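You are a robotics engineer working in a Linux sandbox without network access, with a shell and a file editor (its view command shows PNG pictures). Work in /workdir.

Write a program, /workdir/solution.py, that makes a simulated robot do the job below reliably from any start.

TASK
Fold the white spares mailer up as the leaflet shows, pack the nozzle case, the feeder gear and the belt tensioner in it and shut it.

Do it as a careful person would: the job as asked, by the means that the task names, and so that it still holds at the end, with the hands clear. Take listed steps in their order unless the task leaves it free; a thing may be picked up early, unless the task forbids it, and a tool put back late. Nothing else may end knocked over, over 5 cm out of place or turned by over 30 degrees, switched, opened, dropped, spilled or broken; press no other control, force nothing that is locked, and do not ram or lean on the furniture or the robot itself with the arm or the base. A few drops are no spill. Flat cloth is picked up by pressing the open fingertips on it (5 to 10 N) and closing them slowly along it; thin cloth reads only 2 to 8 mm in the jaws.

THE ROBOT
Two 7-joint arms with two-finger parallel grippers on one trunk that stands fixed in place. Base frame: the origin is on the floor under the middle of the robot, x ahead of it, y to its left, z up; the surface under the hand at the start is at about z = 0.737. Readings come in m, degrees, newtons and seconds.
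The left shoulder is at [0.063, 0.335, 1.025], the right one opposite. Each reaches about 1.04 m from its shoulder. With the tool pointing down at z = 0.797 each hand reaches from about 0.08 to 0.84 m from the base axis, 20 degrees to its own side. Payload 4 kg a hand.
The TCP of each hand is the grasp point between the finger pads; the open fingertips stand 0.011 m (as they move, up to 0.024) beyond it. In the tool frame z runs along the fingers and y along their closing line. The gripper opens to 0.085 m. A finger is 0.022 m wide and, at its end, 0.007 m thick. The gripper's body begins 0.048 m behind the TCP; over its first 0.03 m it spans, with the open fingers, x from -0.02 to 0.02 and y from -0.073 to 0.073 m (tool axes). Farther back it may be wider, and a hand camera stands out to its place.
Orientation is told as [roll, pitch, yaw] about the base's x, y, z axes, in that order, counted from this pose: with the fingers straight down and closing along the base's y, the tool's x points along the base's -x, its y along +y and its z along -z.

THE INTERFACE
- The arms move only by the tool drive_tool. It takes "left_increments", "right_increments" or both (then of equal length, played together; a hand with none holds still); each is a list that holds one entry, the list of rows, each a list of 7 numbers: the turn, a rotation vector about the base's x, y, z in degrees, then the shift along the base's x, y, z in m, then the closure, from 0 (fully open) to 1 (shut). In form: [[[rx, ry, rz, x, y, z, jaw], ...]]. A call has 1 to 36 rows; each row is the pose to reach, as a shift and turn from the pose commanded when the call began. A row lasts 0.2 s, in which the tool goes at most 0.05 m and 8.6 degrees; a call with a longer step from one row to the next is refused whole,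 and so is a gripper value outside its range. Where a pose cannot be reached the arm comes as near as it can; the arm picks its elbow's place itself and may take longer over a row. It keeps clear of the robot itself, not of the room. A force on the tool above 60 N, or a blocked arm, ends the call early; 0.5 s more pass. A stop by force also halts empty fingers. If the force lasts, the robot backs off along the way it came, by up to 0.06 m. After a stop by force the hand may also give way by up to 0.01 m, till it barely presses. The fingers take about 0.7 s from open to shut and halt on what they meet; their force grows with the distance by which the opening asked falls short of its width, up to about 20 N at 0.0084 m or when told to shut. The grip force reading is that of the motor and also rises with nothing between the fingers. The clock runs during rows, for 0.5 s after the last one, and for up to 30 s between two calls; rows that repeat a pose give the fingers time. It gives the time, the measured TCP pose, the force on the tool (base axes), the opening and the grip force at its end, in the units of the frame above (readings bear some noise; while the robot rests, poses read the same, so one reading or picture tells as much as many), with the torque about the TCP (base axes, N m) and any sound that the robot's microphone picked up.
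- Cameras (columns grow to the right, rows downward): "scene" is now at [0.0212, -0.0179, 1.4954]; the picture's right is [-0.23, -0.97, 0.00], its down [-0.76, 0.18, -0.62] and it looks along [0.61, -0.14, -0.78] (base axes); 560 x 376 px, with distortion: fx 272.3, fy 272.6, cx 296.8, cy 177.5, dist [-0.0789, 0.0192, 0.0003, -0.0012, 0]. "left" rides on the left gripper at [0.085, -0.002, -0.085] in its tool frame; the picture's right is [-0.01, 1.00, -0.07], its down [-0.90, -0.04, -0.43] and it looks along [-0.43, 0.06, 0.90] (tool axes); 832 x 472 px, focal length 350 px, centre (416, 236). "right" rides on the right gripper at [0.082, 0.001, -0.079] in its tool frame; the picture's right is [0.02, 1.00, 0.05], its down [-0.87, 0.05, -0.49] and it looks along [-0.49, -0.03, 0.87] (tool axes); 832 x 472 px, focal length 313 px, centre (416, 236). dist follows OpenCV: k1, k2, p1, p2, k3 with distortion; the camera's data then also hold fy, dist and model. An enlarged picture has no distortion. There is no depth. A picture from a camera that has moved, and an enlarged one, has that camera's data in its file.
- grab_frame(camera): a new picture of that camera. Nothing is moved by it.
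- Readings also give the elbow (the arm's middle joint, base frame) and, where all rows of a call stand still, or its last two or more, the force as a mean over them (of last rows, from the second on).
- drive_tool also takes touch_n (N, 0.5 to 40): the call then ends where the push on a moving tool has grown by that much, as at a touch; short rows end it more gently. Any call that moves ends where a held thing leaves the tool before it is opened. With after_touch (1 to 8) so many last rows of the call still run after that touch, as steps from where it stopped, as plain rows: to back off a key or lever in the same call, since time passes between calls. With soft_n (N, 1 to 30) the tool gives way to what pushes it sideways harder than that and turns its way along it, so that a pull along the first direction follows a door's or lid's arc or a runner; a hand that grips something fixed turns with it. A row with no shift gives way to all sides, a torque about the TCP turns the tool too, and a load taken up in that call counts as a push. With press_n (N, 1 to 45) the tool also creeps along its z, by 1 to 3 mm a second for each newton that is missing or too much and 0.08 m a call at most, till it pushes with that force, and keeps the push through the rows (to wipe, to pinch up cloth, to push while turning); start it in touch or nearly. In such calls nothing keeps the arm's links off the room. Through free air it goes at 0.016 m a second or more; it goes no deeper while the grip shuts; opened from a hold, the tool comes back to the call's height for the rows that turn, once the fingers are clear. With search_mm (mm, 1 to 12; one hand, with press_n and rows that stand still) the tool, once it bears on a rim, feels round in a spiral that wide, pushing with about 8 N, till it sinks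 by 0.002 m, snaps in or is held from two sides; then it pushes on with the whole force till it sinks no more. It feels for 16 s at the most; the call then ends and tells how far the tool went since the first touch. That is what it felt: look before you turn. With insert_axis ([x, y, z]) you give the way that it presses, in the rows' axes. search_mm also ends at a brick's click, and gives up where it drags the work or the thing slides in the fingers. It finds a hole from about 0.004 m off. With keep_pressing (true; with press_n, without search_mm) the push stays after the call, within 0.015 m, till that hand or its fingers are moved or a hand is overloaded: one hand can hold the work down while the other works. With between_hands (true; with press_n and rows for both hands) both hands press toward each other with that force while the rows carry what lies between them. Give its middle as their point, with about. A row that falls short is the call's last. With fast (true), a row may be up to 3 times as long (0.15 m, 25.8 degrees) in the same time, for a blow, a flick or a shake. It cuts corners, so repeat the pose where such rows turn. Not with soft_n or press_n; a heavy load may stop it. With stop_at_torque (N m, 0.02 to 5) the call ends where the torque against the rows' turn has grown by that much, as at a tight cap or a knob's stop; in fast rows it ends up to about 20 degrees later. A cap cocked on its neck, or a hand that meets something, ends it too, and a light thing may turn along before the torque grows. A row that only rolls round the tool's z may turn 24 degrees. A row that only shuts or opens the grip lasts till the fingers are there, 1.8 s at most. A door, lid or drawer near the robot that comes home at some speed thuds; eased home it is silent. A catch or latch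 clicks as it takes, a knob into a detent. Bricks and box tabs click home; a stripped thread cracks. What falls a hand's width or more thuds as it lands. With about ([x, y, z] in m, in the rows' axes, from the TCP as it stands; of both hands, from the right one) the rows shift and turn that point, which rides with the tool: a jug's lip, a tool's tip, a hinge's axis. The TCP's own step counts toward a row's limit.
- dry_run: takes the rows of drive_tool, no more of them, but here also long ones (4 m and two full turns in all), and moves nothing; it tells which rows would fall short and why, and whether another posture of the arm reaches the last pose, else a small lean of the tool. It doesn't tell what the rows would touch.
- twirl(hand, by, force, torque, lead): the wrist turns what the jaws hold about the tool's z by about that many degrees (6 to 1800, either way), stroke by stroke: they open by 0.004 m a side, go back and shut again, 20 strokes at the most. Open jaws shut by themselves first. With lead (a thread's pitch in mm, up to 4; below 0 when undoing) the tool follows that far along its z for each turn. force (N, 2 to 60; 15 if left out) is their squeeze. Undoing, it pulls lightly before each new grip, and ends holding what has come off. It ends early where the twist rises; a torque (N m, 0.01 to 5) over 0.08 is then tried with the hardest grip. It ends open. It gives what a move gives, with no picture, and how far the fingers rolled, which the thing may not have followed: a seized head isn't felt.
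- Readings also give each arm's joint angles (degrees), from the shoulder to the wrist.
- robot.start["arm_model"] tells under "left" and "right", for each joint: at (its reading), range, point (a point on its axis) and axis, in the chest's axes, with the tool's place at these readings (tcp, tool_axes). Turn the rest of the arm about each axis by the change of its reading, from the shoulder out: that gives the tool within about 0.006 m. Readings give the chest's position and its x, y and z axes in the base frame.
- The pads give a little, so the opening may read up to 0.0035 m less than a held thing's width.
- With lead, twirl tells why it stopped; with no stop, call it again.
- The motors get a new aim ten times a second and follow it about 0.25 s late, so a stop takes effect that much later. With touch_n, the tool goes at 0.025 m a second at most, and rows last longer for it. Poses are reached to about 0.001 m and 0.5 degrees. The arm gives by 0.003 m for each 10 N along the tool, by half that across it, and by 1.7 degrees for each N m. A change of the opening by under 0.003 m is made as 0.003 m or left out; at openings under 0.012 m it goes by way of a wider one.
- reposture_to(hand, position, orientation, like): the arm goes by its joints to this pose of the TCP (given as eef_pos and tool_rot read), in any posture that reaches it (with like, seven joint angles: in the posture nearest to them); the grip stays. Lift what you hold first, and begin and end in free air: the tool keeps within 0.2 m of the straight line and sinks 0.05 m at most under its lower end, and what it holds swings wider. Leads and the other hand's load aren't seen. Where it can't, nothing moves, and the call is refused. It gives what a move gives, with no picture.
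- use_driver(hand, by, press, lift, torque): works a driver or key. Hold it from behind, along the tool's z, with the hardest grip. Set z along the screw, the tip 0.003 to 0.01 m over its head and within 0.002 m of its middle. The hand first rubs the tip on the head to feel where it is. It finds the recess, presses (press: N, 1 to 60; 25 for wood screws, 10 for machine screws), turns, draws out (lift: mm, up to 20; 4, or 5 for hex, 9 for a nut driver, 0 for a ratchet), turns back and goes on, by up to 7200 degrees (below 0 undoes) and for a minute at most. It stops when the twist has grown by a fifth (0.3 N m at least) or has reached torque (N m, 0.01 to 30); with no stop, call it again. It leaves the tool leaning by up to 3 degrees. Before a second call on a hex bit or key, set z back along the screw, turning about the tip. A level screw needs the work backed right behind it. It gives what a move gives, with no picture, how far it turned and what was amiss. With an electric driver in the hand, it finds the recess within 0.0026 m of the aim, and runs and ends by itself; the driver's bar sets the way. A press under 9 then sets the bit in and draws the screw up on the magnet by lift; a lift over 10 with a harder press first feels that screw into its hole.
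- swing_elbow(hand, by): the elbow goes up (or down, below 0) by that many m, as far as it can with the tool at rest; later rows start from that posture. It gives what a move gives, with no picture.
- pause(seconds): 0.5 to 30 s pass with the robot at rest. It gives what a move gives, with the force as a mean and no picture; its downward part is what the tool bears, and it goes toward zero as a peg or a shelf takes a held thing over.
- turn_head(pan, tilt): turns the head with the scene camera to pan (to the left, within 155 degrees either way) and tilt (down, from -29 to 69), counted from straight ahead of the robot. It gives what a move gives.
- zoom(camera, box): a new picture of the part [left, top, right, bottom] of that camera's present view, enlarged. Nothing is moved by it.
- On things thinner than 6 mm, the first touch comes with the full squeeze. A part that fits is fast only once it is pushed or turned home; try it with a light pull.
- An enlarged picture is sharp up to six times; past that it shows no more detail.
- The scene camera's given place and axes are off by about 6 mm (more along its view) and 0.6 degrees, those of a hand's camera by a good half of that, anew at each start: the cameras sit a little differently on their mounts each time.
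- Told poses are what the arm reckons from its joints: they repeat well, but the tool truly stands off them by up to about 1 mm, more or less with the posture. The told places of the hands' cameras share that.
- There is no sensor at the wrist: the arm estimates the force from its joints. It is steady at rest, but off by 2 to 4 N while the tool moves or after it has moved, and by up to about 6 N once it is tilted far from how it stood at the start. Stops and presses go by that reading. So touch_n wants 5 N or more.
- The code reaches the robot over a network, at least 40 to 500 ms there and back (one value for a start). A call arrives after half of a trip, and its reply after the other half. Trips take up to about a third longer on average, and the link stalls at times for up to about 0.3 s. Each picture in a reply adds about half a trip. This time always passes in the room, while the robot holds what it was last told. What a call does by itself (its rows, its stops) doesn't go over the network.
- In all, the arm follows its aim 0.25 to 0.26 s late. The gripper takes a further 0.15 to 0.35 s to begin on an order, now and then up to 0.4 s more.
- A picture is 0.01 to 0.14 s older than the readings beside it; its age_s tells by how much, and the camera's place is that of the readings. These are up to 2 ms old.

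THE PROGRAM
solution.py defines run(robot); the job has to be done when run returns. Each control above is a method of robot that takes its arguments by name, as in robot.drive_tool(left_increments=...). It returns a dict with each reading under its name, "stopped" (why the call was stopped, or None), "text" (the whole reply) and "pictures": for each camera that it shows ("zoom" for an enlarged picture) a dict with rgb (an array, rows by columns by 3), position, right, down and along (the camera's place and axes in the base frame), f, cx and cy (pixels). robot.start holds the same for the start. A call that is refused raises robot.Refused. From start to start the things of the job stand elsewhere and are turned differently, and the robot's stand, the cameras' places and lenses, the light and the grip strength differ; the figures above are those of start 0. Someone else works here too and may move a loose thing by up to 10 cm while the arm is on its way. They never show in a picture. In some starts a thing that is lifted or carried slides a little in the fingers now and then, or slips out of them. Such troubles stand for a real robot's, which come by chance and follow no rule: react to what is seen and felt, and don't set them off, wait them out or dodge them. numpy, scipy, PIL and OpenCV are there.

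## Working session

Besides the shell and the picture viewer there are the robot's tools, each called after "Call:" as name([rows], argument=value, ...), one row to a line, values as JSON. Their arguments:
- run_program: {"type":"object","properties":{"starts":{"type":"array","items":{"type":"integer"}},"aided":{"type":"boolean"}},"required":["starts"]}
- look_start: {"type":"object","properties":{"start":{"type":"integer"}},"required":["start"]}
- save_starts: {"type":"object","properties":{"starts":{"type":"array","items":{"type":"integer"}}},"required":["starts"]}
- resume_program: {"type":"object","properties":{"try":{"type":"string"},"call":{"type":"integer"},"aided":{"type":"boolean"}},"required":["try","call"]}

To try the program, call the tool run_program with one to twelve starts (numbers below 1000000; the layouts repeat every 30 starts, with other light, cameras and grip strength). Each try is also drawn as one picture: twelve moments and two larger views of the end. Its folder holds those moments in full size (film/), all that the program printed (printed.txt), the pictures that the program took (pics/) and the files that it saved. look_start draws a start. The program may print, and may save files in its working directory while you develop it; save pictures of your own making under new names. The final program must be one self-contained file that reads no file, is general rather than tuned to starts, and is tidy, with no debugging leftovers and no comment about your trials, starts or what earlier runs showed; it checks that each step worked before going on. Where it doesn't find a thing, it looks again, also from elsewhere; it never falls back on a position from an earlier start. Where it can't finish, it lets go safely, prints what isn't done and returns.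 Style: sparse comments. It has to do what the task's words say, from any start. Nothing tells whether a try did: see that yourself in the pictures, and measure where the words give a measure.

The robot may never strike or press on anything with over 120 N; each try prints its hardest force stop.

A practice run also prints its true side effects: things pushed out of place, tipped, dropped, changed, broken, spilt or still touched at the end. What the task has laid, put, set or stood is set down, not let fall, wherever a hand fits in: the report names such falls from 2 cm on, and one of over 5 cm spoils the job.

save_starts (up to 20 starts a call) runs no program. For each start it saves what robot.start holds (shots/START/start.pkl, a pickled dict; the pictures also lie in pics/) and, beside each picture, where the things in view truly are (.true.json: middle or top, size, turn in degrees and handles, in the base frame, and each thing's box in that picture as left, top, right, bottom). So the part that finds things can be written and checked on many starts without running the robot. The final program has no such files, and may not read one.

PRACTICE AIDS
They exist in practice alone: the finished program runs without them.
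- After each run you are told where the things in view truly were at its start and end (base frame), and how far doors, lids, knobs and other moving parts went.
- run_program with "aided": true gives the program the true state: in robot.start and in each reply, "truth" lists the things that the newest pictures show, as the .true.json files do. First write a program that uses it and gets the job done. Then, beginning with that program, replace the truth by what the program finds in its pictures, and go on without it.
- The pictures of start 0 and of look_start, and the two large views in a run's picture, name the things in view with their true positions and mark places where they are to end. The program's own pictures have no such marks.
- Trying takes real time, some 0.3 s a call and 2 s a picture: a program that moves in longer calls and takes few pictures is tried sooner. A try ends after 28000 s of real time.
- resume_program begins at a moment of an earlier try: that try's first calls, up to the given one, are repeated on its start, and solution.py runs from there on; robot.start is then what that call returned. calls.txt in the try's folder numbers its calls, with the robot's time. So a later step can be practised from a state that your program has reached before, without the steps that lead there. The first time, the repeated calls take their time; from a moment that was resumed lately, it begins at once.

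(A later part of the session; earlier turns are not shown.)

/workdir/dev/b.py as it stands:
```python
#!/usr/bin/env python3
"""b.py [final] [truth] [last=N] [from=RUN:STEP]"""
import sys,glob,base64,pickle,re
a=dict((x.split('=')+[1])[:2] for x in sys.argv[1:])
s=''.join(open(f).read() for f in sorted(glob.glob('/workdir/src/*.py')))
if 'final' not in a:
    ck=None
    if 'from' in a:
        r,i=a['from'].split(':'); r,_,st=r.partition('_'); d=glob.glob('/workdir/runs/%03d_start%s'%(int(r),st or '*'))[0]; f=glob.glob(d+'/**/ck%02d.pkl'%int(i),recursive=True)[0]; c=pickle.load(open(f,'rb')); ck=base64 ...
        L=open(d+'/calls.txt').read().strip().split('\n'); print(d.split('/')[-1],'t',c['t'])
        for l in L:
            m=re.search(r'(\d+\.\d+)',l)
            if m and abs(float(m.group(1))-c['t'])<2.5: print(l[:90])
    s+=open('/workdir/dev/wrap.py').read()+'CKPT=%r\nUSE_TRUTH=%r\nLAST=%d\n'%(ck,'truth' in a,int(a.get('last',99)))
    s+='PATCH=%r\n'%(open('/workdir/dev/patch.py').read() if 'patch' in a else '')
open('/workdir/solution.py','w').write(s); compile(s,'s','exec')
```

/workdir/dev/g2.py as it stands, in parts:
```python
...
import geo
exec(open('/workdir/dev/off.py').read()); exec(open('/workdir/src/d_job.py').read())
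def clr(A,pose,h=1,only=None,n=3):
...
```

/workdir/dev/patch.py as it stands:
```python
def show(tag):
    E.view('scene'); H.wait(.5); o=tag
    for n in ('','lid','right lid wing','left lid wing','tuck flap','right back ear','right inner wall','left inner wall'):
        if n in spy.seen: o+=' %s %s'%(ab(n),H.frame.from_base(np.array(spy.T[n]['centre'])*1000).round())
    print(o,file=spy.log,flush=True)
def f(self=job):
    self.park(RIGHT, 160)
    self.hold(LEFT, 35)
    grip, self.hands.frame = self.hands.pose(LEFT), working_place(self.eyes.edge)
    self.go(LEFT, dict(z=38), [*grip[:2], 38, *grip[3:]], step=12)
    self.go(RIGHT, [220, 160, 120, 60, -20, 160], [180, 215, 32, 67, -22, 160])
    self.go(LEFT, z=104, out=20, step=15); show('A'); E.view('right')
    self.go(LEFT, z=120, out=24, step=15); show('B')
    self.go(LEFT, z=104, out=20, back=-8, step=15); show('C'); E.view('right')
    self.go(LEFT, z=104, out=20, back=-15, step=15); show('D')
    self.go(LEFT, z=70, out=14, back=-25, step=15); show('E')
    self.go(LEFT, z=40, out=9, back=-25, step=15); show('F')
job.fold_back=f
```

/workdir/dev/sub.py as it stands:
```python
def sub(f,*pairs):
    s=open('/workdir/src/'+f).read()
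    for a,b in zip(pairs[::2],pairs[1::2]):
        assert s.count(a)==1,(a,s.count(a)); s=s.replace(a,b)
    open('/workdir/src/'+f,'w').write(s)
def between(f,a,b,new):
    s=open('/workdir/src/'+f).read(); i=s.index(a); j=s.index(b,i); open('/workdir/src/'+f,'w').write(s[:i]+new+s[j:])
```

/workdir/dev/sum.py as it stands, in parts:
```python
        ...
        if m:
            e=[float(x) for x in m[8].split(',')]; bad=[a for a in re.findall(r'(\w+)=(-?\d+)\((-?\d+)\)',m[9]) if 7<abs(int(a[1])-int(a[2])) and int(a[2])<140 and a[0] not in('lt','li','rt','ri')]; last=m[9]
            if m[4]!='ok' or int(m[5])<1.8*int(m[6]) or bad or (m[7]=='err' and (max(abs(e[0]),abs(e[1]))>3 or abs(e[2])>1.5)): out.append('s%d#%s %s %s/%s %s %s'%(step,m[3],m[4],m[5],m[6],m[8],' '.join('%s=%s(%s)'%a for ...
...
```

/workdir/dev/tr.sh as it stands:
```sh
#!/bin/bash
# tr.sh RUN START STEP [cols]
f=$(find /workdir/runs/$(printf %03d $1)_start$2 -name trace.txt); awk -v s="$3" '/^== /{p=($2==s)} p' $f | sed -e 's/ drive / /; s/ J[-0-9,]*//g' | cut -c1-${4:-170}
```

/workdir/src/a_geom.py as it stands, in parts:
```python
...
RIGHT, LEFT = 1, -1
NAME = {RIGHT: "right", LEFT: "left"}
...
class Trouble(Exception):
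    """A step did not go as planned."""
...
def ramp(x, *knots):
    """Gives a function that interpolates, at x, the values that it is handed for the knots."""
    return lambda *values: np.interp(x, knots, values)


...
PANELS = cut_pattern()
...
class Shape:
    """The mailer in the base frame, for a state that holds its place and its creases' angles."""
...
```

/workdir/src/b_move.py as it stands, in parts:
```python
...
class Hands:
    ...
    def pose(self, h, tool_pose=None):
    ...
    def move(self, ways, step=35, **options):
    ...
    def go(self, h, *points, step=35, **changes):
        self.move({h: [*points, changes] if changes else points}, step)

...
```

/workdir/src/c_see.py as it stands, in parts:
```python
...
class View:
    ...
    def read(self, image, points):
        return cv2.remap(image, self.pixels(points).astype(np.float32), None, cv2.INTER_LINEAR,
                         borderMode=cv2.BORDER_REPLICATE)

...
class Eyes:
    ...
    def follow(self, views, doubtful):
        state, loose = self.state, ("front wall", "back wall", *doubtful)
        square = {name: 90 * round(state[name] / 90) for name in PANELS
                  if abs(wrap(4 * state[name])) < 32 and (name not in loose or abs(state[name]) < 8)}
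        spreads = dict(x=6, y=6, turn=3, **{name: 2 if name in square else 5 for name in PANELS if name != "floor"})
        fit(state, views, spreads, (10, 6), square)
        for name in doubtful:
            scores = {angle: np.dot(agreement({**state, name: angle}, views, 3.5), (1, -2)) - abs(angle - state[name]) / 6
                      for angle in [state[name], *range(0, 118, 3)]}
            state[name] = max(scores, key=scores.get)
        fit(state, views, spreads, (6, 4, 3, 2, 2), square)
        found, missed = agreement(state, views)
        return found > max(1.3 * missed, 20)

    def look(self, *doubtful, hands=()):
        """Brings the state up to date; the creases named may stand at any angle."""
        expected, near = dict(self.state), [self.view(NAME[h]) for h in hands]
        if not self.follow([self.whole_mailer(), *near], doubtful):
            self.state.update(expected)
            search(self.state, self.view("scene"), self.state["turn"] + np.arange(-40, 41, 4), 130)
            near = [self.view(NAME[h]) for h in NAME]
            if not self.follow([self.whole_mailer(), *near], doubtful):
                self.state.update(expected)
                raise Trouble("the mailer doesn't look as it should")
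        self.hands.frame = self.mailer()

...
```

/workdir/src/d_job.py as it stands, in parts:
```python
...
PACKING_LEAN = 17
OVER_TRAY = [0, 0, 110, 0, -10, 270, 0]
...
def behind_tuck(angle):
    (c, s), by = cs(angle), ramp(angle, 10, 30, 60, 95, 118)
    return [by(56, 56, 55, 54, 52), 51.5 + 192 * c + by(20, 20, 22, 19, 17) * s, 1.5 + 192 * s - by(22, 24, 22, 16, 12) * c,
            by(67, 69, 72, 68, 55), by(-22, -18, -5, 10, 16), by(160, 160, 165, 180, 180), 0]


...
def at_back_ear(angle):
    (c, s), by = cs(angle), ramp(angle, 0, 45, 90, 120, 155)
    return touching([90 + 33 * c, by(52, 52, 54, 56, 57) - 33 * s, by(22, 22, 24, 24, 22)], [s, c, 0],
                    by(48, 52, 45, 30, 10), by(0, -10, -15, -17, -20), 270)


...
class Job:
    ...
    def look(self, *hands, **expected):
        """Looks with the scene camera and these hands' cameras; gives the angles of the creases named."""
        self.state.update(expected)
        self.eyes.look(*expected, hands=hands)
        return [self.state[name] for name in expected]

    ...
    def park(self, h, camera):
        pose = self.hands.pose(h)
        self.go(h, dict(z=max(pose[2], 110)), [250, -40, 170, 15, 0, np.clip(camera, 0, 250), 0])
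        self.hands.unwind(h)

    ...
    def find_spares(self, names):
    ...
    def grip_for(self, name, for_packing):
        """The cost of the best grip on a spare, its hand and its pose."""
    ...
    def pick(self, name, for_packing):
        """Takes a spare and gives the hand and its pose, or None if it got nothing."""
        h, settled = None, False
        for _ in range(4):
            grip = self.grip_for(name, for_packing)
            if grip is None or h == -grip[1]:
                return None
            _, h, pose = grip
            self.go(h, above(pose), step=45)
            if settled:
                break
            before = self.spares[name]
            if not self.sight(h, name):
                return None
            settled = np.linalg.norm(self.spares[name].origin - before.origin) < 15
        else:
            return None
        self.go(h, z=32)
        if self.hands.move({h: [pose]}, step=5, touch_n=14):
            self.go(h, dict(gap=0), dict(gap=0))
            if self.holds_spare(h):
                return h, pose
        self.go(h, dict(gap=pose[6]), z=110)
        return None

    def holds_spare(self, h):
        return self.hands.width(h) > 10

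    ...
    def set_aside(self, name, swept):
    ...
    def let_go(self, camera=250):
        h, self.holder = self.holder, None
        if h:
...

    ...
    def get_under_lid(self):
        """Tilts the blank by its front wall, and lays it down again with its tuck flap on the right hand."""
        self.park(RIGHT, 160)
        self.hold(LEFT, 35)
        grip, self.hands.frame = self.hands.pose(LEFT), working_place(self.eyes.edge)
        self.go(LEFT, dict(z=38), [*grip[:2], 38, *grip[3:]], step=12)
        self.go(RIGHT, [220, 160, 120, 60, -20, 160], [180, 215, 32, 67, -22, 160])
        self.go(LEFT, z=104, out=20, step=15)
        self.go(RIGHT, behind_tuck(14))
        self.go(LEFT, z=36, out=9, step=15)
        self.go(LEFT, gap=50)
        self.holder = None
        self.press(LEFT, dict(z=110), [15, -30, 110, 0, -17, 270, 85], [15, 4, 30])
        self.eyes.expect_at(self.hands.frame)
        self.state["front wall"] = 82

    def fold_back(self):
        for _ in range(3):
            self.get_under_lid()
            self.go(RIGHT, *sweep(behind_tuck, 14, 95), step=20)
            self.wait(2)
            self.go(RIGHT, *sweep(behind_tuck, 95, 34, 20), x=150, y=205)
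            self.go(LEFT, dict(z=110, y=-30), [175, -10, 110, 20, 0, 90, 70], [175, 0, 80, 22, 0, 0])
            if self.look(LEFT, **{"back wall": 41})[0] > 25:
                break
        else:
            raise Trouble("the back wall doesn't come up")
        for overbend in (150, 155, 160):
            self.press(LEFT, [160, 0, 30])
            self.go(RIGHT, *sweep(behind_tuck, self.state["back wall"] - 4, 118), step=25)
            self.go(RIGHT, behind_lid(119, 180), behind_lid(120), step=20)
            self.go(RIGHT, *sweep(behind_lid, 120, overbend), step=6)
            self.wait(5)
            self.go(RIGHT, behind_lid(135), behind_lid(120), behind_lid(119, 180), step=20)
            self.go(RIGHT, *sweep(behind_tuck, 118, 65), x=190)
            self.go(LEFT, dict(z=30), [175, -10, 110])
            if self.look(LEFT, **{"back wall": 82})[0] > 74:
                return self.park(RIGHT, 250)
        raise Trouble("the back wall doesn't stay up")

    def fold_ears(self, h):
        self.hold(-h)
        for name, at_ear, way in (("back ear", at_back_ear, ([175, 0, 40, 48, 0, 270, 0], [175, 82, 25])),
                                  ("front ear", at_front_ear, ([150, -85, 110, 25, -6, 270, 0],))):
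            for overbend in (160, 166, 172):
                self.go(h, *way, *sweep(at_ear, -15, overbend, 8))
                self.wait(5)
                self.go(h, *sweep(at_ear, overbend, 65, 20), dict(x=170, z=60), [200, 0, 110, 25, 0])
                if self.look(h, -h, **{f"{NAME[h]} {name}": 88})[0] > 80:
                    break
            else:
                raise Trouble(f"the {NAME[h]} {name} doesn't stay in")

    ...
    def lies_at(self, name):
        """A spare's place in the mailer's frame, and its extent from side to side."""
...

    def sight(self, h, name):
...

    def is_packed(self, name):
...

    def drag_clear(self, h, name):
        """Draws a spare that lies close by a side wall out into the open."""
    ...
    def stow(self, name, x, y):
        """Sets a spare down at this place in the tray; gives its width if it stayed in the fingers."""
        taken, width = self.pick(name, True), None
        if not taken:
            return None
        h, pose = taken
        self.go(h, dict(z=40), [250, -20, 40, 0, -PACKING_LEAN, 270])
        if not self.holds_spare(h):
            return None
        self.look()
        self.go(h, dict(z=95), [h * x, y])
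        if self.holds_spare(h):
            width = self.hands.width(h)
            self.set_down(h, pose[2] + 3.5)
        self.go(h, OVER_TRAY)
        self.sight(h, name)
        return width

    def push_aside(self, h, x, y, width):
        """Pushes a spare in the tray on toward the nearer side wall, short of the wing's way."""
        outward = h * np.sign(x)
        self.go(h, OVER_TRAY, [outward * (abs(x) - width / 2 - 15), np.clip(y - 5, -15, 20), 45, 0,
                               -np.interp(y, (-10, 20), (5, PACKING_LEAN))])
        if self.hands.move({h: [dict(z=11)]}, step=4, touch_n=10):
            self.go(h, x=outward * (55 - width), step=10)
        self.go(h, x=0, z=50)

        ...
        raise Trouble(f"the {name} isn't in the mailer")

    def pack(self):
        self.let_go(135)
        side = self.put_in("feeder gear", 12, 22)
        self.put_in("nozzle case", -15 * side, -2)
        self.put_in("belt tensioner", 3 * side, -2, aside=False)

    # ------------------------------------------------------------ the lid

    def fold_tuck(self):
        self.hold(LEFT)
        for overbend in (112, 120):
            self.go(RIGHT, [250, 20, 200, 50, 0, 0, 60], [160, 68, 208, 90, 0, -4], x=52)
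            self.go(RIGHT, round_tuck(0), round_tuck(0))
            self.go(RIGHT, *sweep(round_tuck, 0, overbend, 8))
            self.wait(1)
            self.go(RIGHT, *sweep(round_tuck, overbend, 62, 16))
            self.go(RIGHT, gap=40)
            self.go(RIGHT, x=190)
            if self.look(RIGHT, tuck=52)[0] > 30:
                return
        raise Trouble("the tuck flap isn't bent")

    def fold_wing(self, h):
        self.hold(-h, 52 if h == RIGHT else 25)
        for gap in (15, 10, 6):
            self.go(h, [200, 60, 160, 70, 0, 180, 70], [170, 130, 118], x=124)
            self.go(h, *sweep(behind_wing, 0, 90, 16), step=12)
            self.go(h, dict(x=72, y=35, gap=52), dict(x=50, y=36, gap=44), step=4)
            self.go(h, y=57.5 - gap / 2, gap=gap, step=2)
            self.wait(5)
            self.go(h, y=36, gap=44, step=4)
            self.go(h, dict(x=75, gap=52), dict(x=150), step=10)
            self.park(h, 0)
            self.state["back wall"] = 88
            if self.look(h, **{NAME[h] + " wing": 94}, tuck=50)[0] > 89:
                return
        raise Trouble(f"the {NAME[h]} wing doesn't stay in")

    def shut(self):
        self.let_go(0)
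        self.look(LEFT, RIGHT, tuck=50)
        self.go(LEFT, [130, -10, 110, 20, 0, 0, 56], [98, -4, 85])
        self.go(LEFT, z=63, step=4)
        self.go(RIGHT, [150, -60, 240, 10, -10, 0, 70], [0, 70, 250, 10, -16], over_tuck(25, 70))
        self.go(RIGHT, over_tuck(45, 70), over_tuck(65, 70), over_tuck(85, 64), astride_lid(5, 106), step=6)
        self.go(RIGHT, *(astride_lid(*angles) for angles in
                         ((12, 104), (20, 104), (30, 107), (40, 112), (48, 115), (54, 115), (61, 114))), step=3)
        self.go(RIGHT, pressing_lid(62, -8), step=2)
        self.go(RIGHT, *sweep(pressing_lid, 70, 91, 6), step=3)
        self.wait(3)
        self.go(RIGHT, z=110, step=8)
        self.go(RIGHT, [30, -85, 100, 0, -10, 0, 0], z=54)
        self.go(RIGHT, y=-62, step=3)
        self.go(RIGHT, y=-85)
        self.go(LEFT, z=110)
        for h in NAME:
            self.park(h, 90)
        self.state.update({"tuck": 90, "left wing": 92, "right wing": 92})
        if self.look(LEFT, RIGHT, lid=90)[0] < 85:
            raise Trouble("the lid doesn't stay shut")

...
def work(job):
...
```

View /workdir/dev/m.png

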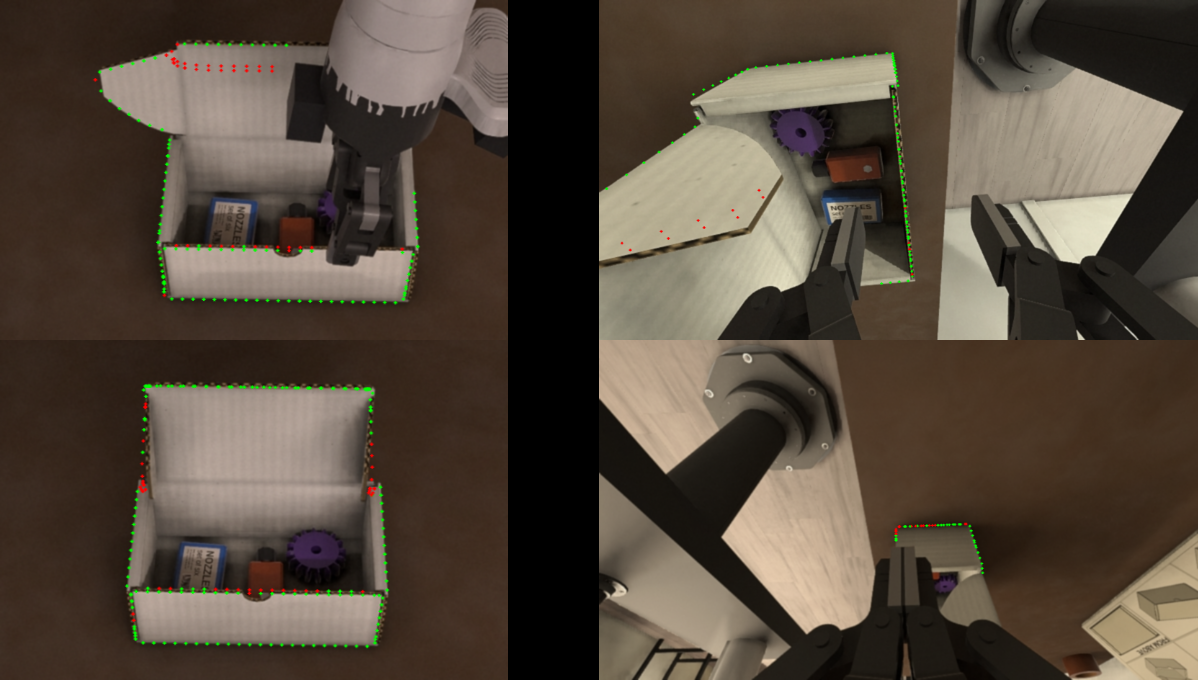

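```bash
cd /workdir && python3 - <<'EOF'
exec(open('dev/sub.py').read())
f='d_job.py'
sub(f,'''            self.go(RIGHT, x=190)
            if self.look(RIGHT, tuck=52)[0] > 30:''','''            self.go(RIGHT, dict(x=200), [215, 20, 170, 60, 0, 180, 85])
            if self.look(RIGHT, tuck=58)[0] > 30:''',
'''self.look(h, **{NAME[h] + " wing": 94}, tuck=50)[0]''','''self.look(h, **{NAME[h] + " wing": 94})[0]''',
'self.look(LEFT, RIGHT, tuck=50)','self.look(LEFT, RIGHT)',
'''by(22, 22, 24, 24, 22)], [s, c, 0],
                    by(48, 52, 45, 30, 10)''','''by(26, 24, 24, 24, 22)], [s, c, 0],
                    by(59, 56, 45, 30, 10)''',
'([175, 0, 40, 48, 0, 270, 0], [175, 82, 25])','([175, 0, 40, 59, 0, 270, 0], [175, 82, 27])',
'''[180, 215, 32, 67, -22, 160])
        self.go(LEFT, z=104, out=20, step=15)
        self.go(RIGHT, behind_tuck(14))''','''[190, 218, 26, 67, -22, 160])
        self.go(LEFT, z=136, out=28, step=15)
        self.go(RIGHT, behind_tuck(14))''',
'''self.look(LEFT, **{"back wall": 82})[0] > 74''','''self.look(LEFT, **{"back wall": 82, "right wing": 4})[0] > 74''',
'''self.look(h, -h, **{f"{NAME[h]} {name}": 88})[0] > 80''','''self.look(h, -h, **{f"{NAME[h]} {name}": 88})[0] > 80''',
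'''        """Sets a spare down at this place in the tray; gives its width if it stayed in the fingers."""
        taken, width = self.pick(name, True), None
''','''        """Sets a spare down in the tray; gives its place and width if it stayed in the fingers till then."""
        taken, placed = self.pick(name, True), None
''','''[250, -20, 40, 0, -PACKING_LEAN, 270])''','''[250, -18, 40, 0, -PACKING_LEAN, 270])''',
'''        self.go(h, dict(z=95), [h * x, y])
        if self.holds_spare(h):
            width = self.hands.width(h)
''','''        self.go(h, dict(z=95), dict(x=h * x), y=y)
        if self.holds_spare(h):
            placed = x, y, self.hands.width(h)
''','''        self.sight(h, name)
        return width
''','''        self.sight(h, name)
        return placed
''')
between(f,'    def push_aside(self','    # ------------------------------------------------------------ the lid','''    def push_aside(self, h, x, y, width, limit):
        """Pushes a spare in the tray toward the nearer side wall, till its far side is at the limit."""
        outward, by = h * np.sign(x), ramp(y, -4, 24)
        self.go(h, [outward * (abs(x) - width / 2 - 15), by(-13, 22), 45, 0, -by(5, PACKING_LEAN)])
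        if self.hands.move({h: [dict(z=11)]}, step=4, touch_n=12):
            self.go(h, x=outward * (limit - width - 12.5), step=10)
        self.go(h, x=0, z=50)

    def put_in(self, name, place, limit=0):
        """Gets a spare into the tray, and gives the side on which it ends."""
        for _ in range(6):
            self.find_spares([name])
            self.look()
            x, placed = self.lies_at(name)[0], None
            h = RIGHT if x > 0 else LEFT
            if self.is_packed(name):
                self.go(h, [250, *OVER_TRAY[1:]], OVER_TRAY)
                self.sight(h, name)
            elif abs(x) < 215:
                self.drag_clear(h, name)
            elif self.grip_for(name, True):
                placed = self.stow(name, *place)
            else:
                self.set_aside(name, Shape(self.state).marks)
            x, y, width = placed or self.lies_at(name)
            if self.is_packed(name) and abs(x) + width / 2 < limit - 6:
                self.push_aside(h, x, y, width, limit)
            if self.hands.pose(h)[0] < 100:
                self.park(h, 135)
            if self.is_packed(name):
                return np.sign(x)
        raise Trouble(f"the {name} isn't in the mailer")

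    def pack(self):
        """The spares lie side by side, clear of where the lid's wings and its tuck flap come down."""
        self.let_go(135)
        side = self.put_in("feeder gear", (12, 23), 74)
        self.put_in("nozzle case", (-15 * side, -4), 69)
        self.put_in("belt tensioner", (3 * side, -3))

''')
sub('c_see.py','''        state, loose = self.state, ("front wall", "back wall", *doubtful)
''','''        state = self.state
        doubtful = [name for name in PANELS if name in doubtful or 20 < state[name] < 65]
        loose = ("front wall", "back wall", *doubtful)
''','''"""Brings the state up to date; the creases named may stand at any angle."""''','''"""Brings the state up to date; the creases named, and half-folded ones, may stand at any angle."""''')
EOF
python3 dev/sum.py 44 | sed -n 4p | cut -c690-1500; dev/tr.sh 44 34 1 130 | grep -v pause | sed -n 6,22p; dev/tr.sh 44 34 9 200 | grep -A9 'held thing' | grep -v pause | cut -c1-130
```

```text
ok 160/25 1.4,-0.0,0.2 rw=0(10); s9#33 ok 160/25 1.4,-0.0,0.2 rw=0(10); s10#34 ok 168/61 -0.7,-1.7,0.3 rw=0(10); s10#36 BAD 130/142 -1.4,0.8,-0.4 rw=0(8); s10#37 BAD 154/157 -1.3,-2.0,-0.3 rw=0(8); s10 !! Trouble("the mailer doesn't look as it should")
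  look t63 #1 ok 249/19 err -0.6,0.7,-0.1
t67 pick:904 L 257,102,109 w68 F-1,1,-1 | 115,67,2 y16 t0 
  spare feeder gear left#10 [659. 259.] 90 42x41 err [-2. -0.] -85
t70 pick:904 L 259,99,109 w68 F-2,0,-0 | 115,67,2 y16 t0 
t72 pick:913 L 259,99,31 w68 F-1,-0,-0 | 115,67,2 y16 t0 
t74 pick:914 L 261,104,16 w68 F-2,2,3 | 115,67,2 y16 t0  STOP stopped in row 6 (left hand): the force on the tool changed by as mu
t75 pick:918 L 261,103,109 w68 F-0,1,-0 | 115,67,2 y16 t0 
t79 stand_back:820 R 450,-270,220 w0 F0,-0,1 L 450,-270,219 w0 F-2,-0,-2 | 115,67,2 y16 t0 
  spare nozzle case scene#11 [ 552.9 -479.4] 44 58x42 err [0.9 2.6] -1
  spare belt tensioner scene#11 [ 721.8 -420.8] 127 65x27 err [-0.2  2.2] -2
  spare feeder gear scene#11 [700.3 296.7] 72 41x41 err [ 0.3 -3.3] 77
  look t79 #2 ok 249/19 err -0.6,0.7,-0.1
t84 pick:904 L 297,140,110 w67 F-1,0,-0 | 115,67,2 y16 t0 
  spare feeder gear left#13 [698.8 299.2] 162 42x42 err [-1.2 -0.8] -13
t88 pick:904 L 300,138,108 w67 F-2,0,-1 | 115,67,2 y16 t0 
t90 pick:913 L 300,139,31 w67 F-2,0,1 | 115,67,2 y16 t0 
t92 pick:914 L 299,138,2 w67 F-2,0,0 | 115,67,2 y16 t0 
t603 stow:1174 R 250,-20,48 w0 F1,-1,0 | -1,-1,2 y-0 t0  STOP stopped in row 1 (right hand): the held thing left the tool; the com
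t607 stow:1174 R -15,-2,95 w0 F-0,1,1 | -1,-1,2 y-0 t0 
t608 stow:1178 R -0,-1,110 w0 F0,1,0 | -1,-1,2 y-0 t0 
  spare nozzle case right#64 [ 549.3 -241.8] 90 40x27 err [11.3  8.2] 0
t615 put_in:1211 R 250,-41,170 w0 F-0,2,-0 | -1,-1,2 y-0 t0 
t618 stand_back:820 R 450,-271,220 w0 F1,-1,-0 L 449,-269,219 w0 F-3,-0,-1 | -2,-7,2 y0 t0 
  spare nozzle case scene#65 [ 538.  -249.1] 90 59x37 err [0.  0.9] 0
  look t618 #29 ok 163/26 err 1.1,-0.8,0.4 rw=0(10)
t623 pick:904 R 251,-18,111 w64 F-1,-2,-0 | -1,-1,2 y-0 t0 
```

```bash
cd /workdir && python3 dev/b.py && sed -i "s/and a\[0\] not in('lt','li','rt','ri')\]/and a[0] not in('lt','li','rt','ri') and not(a[0]=='rw' and int(a[2])<13)]/" dev/sum.py
```

```text
(no output)
```

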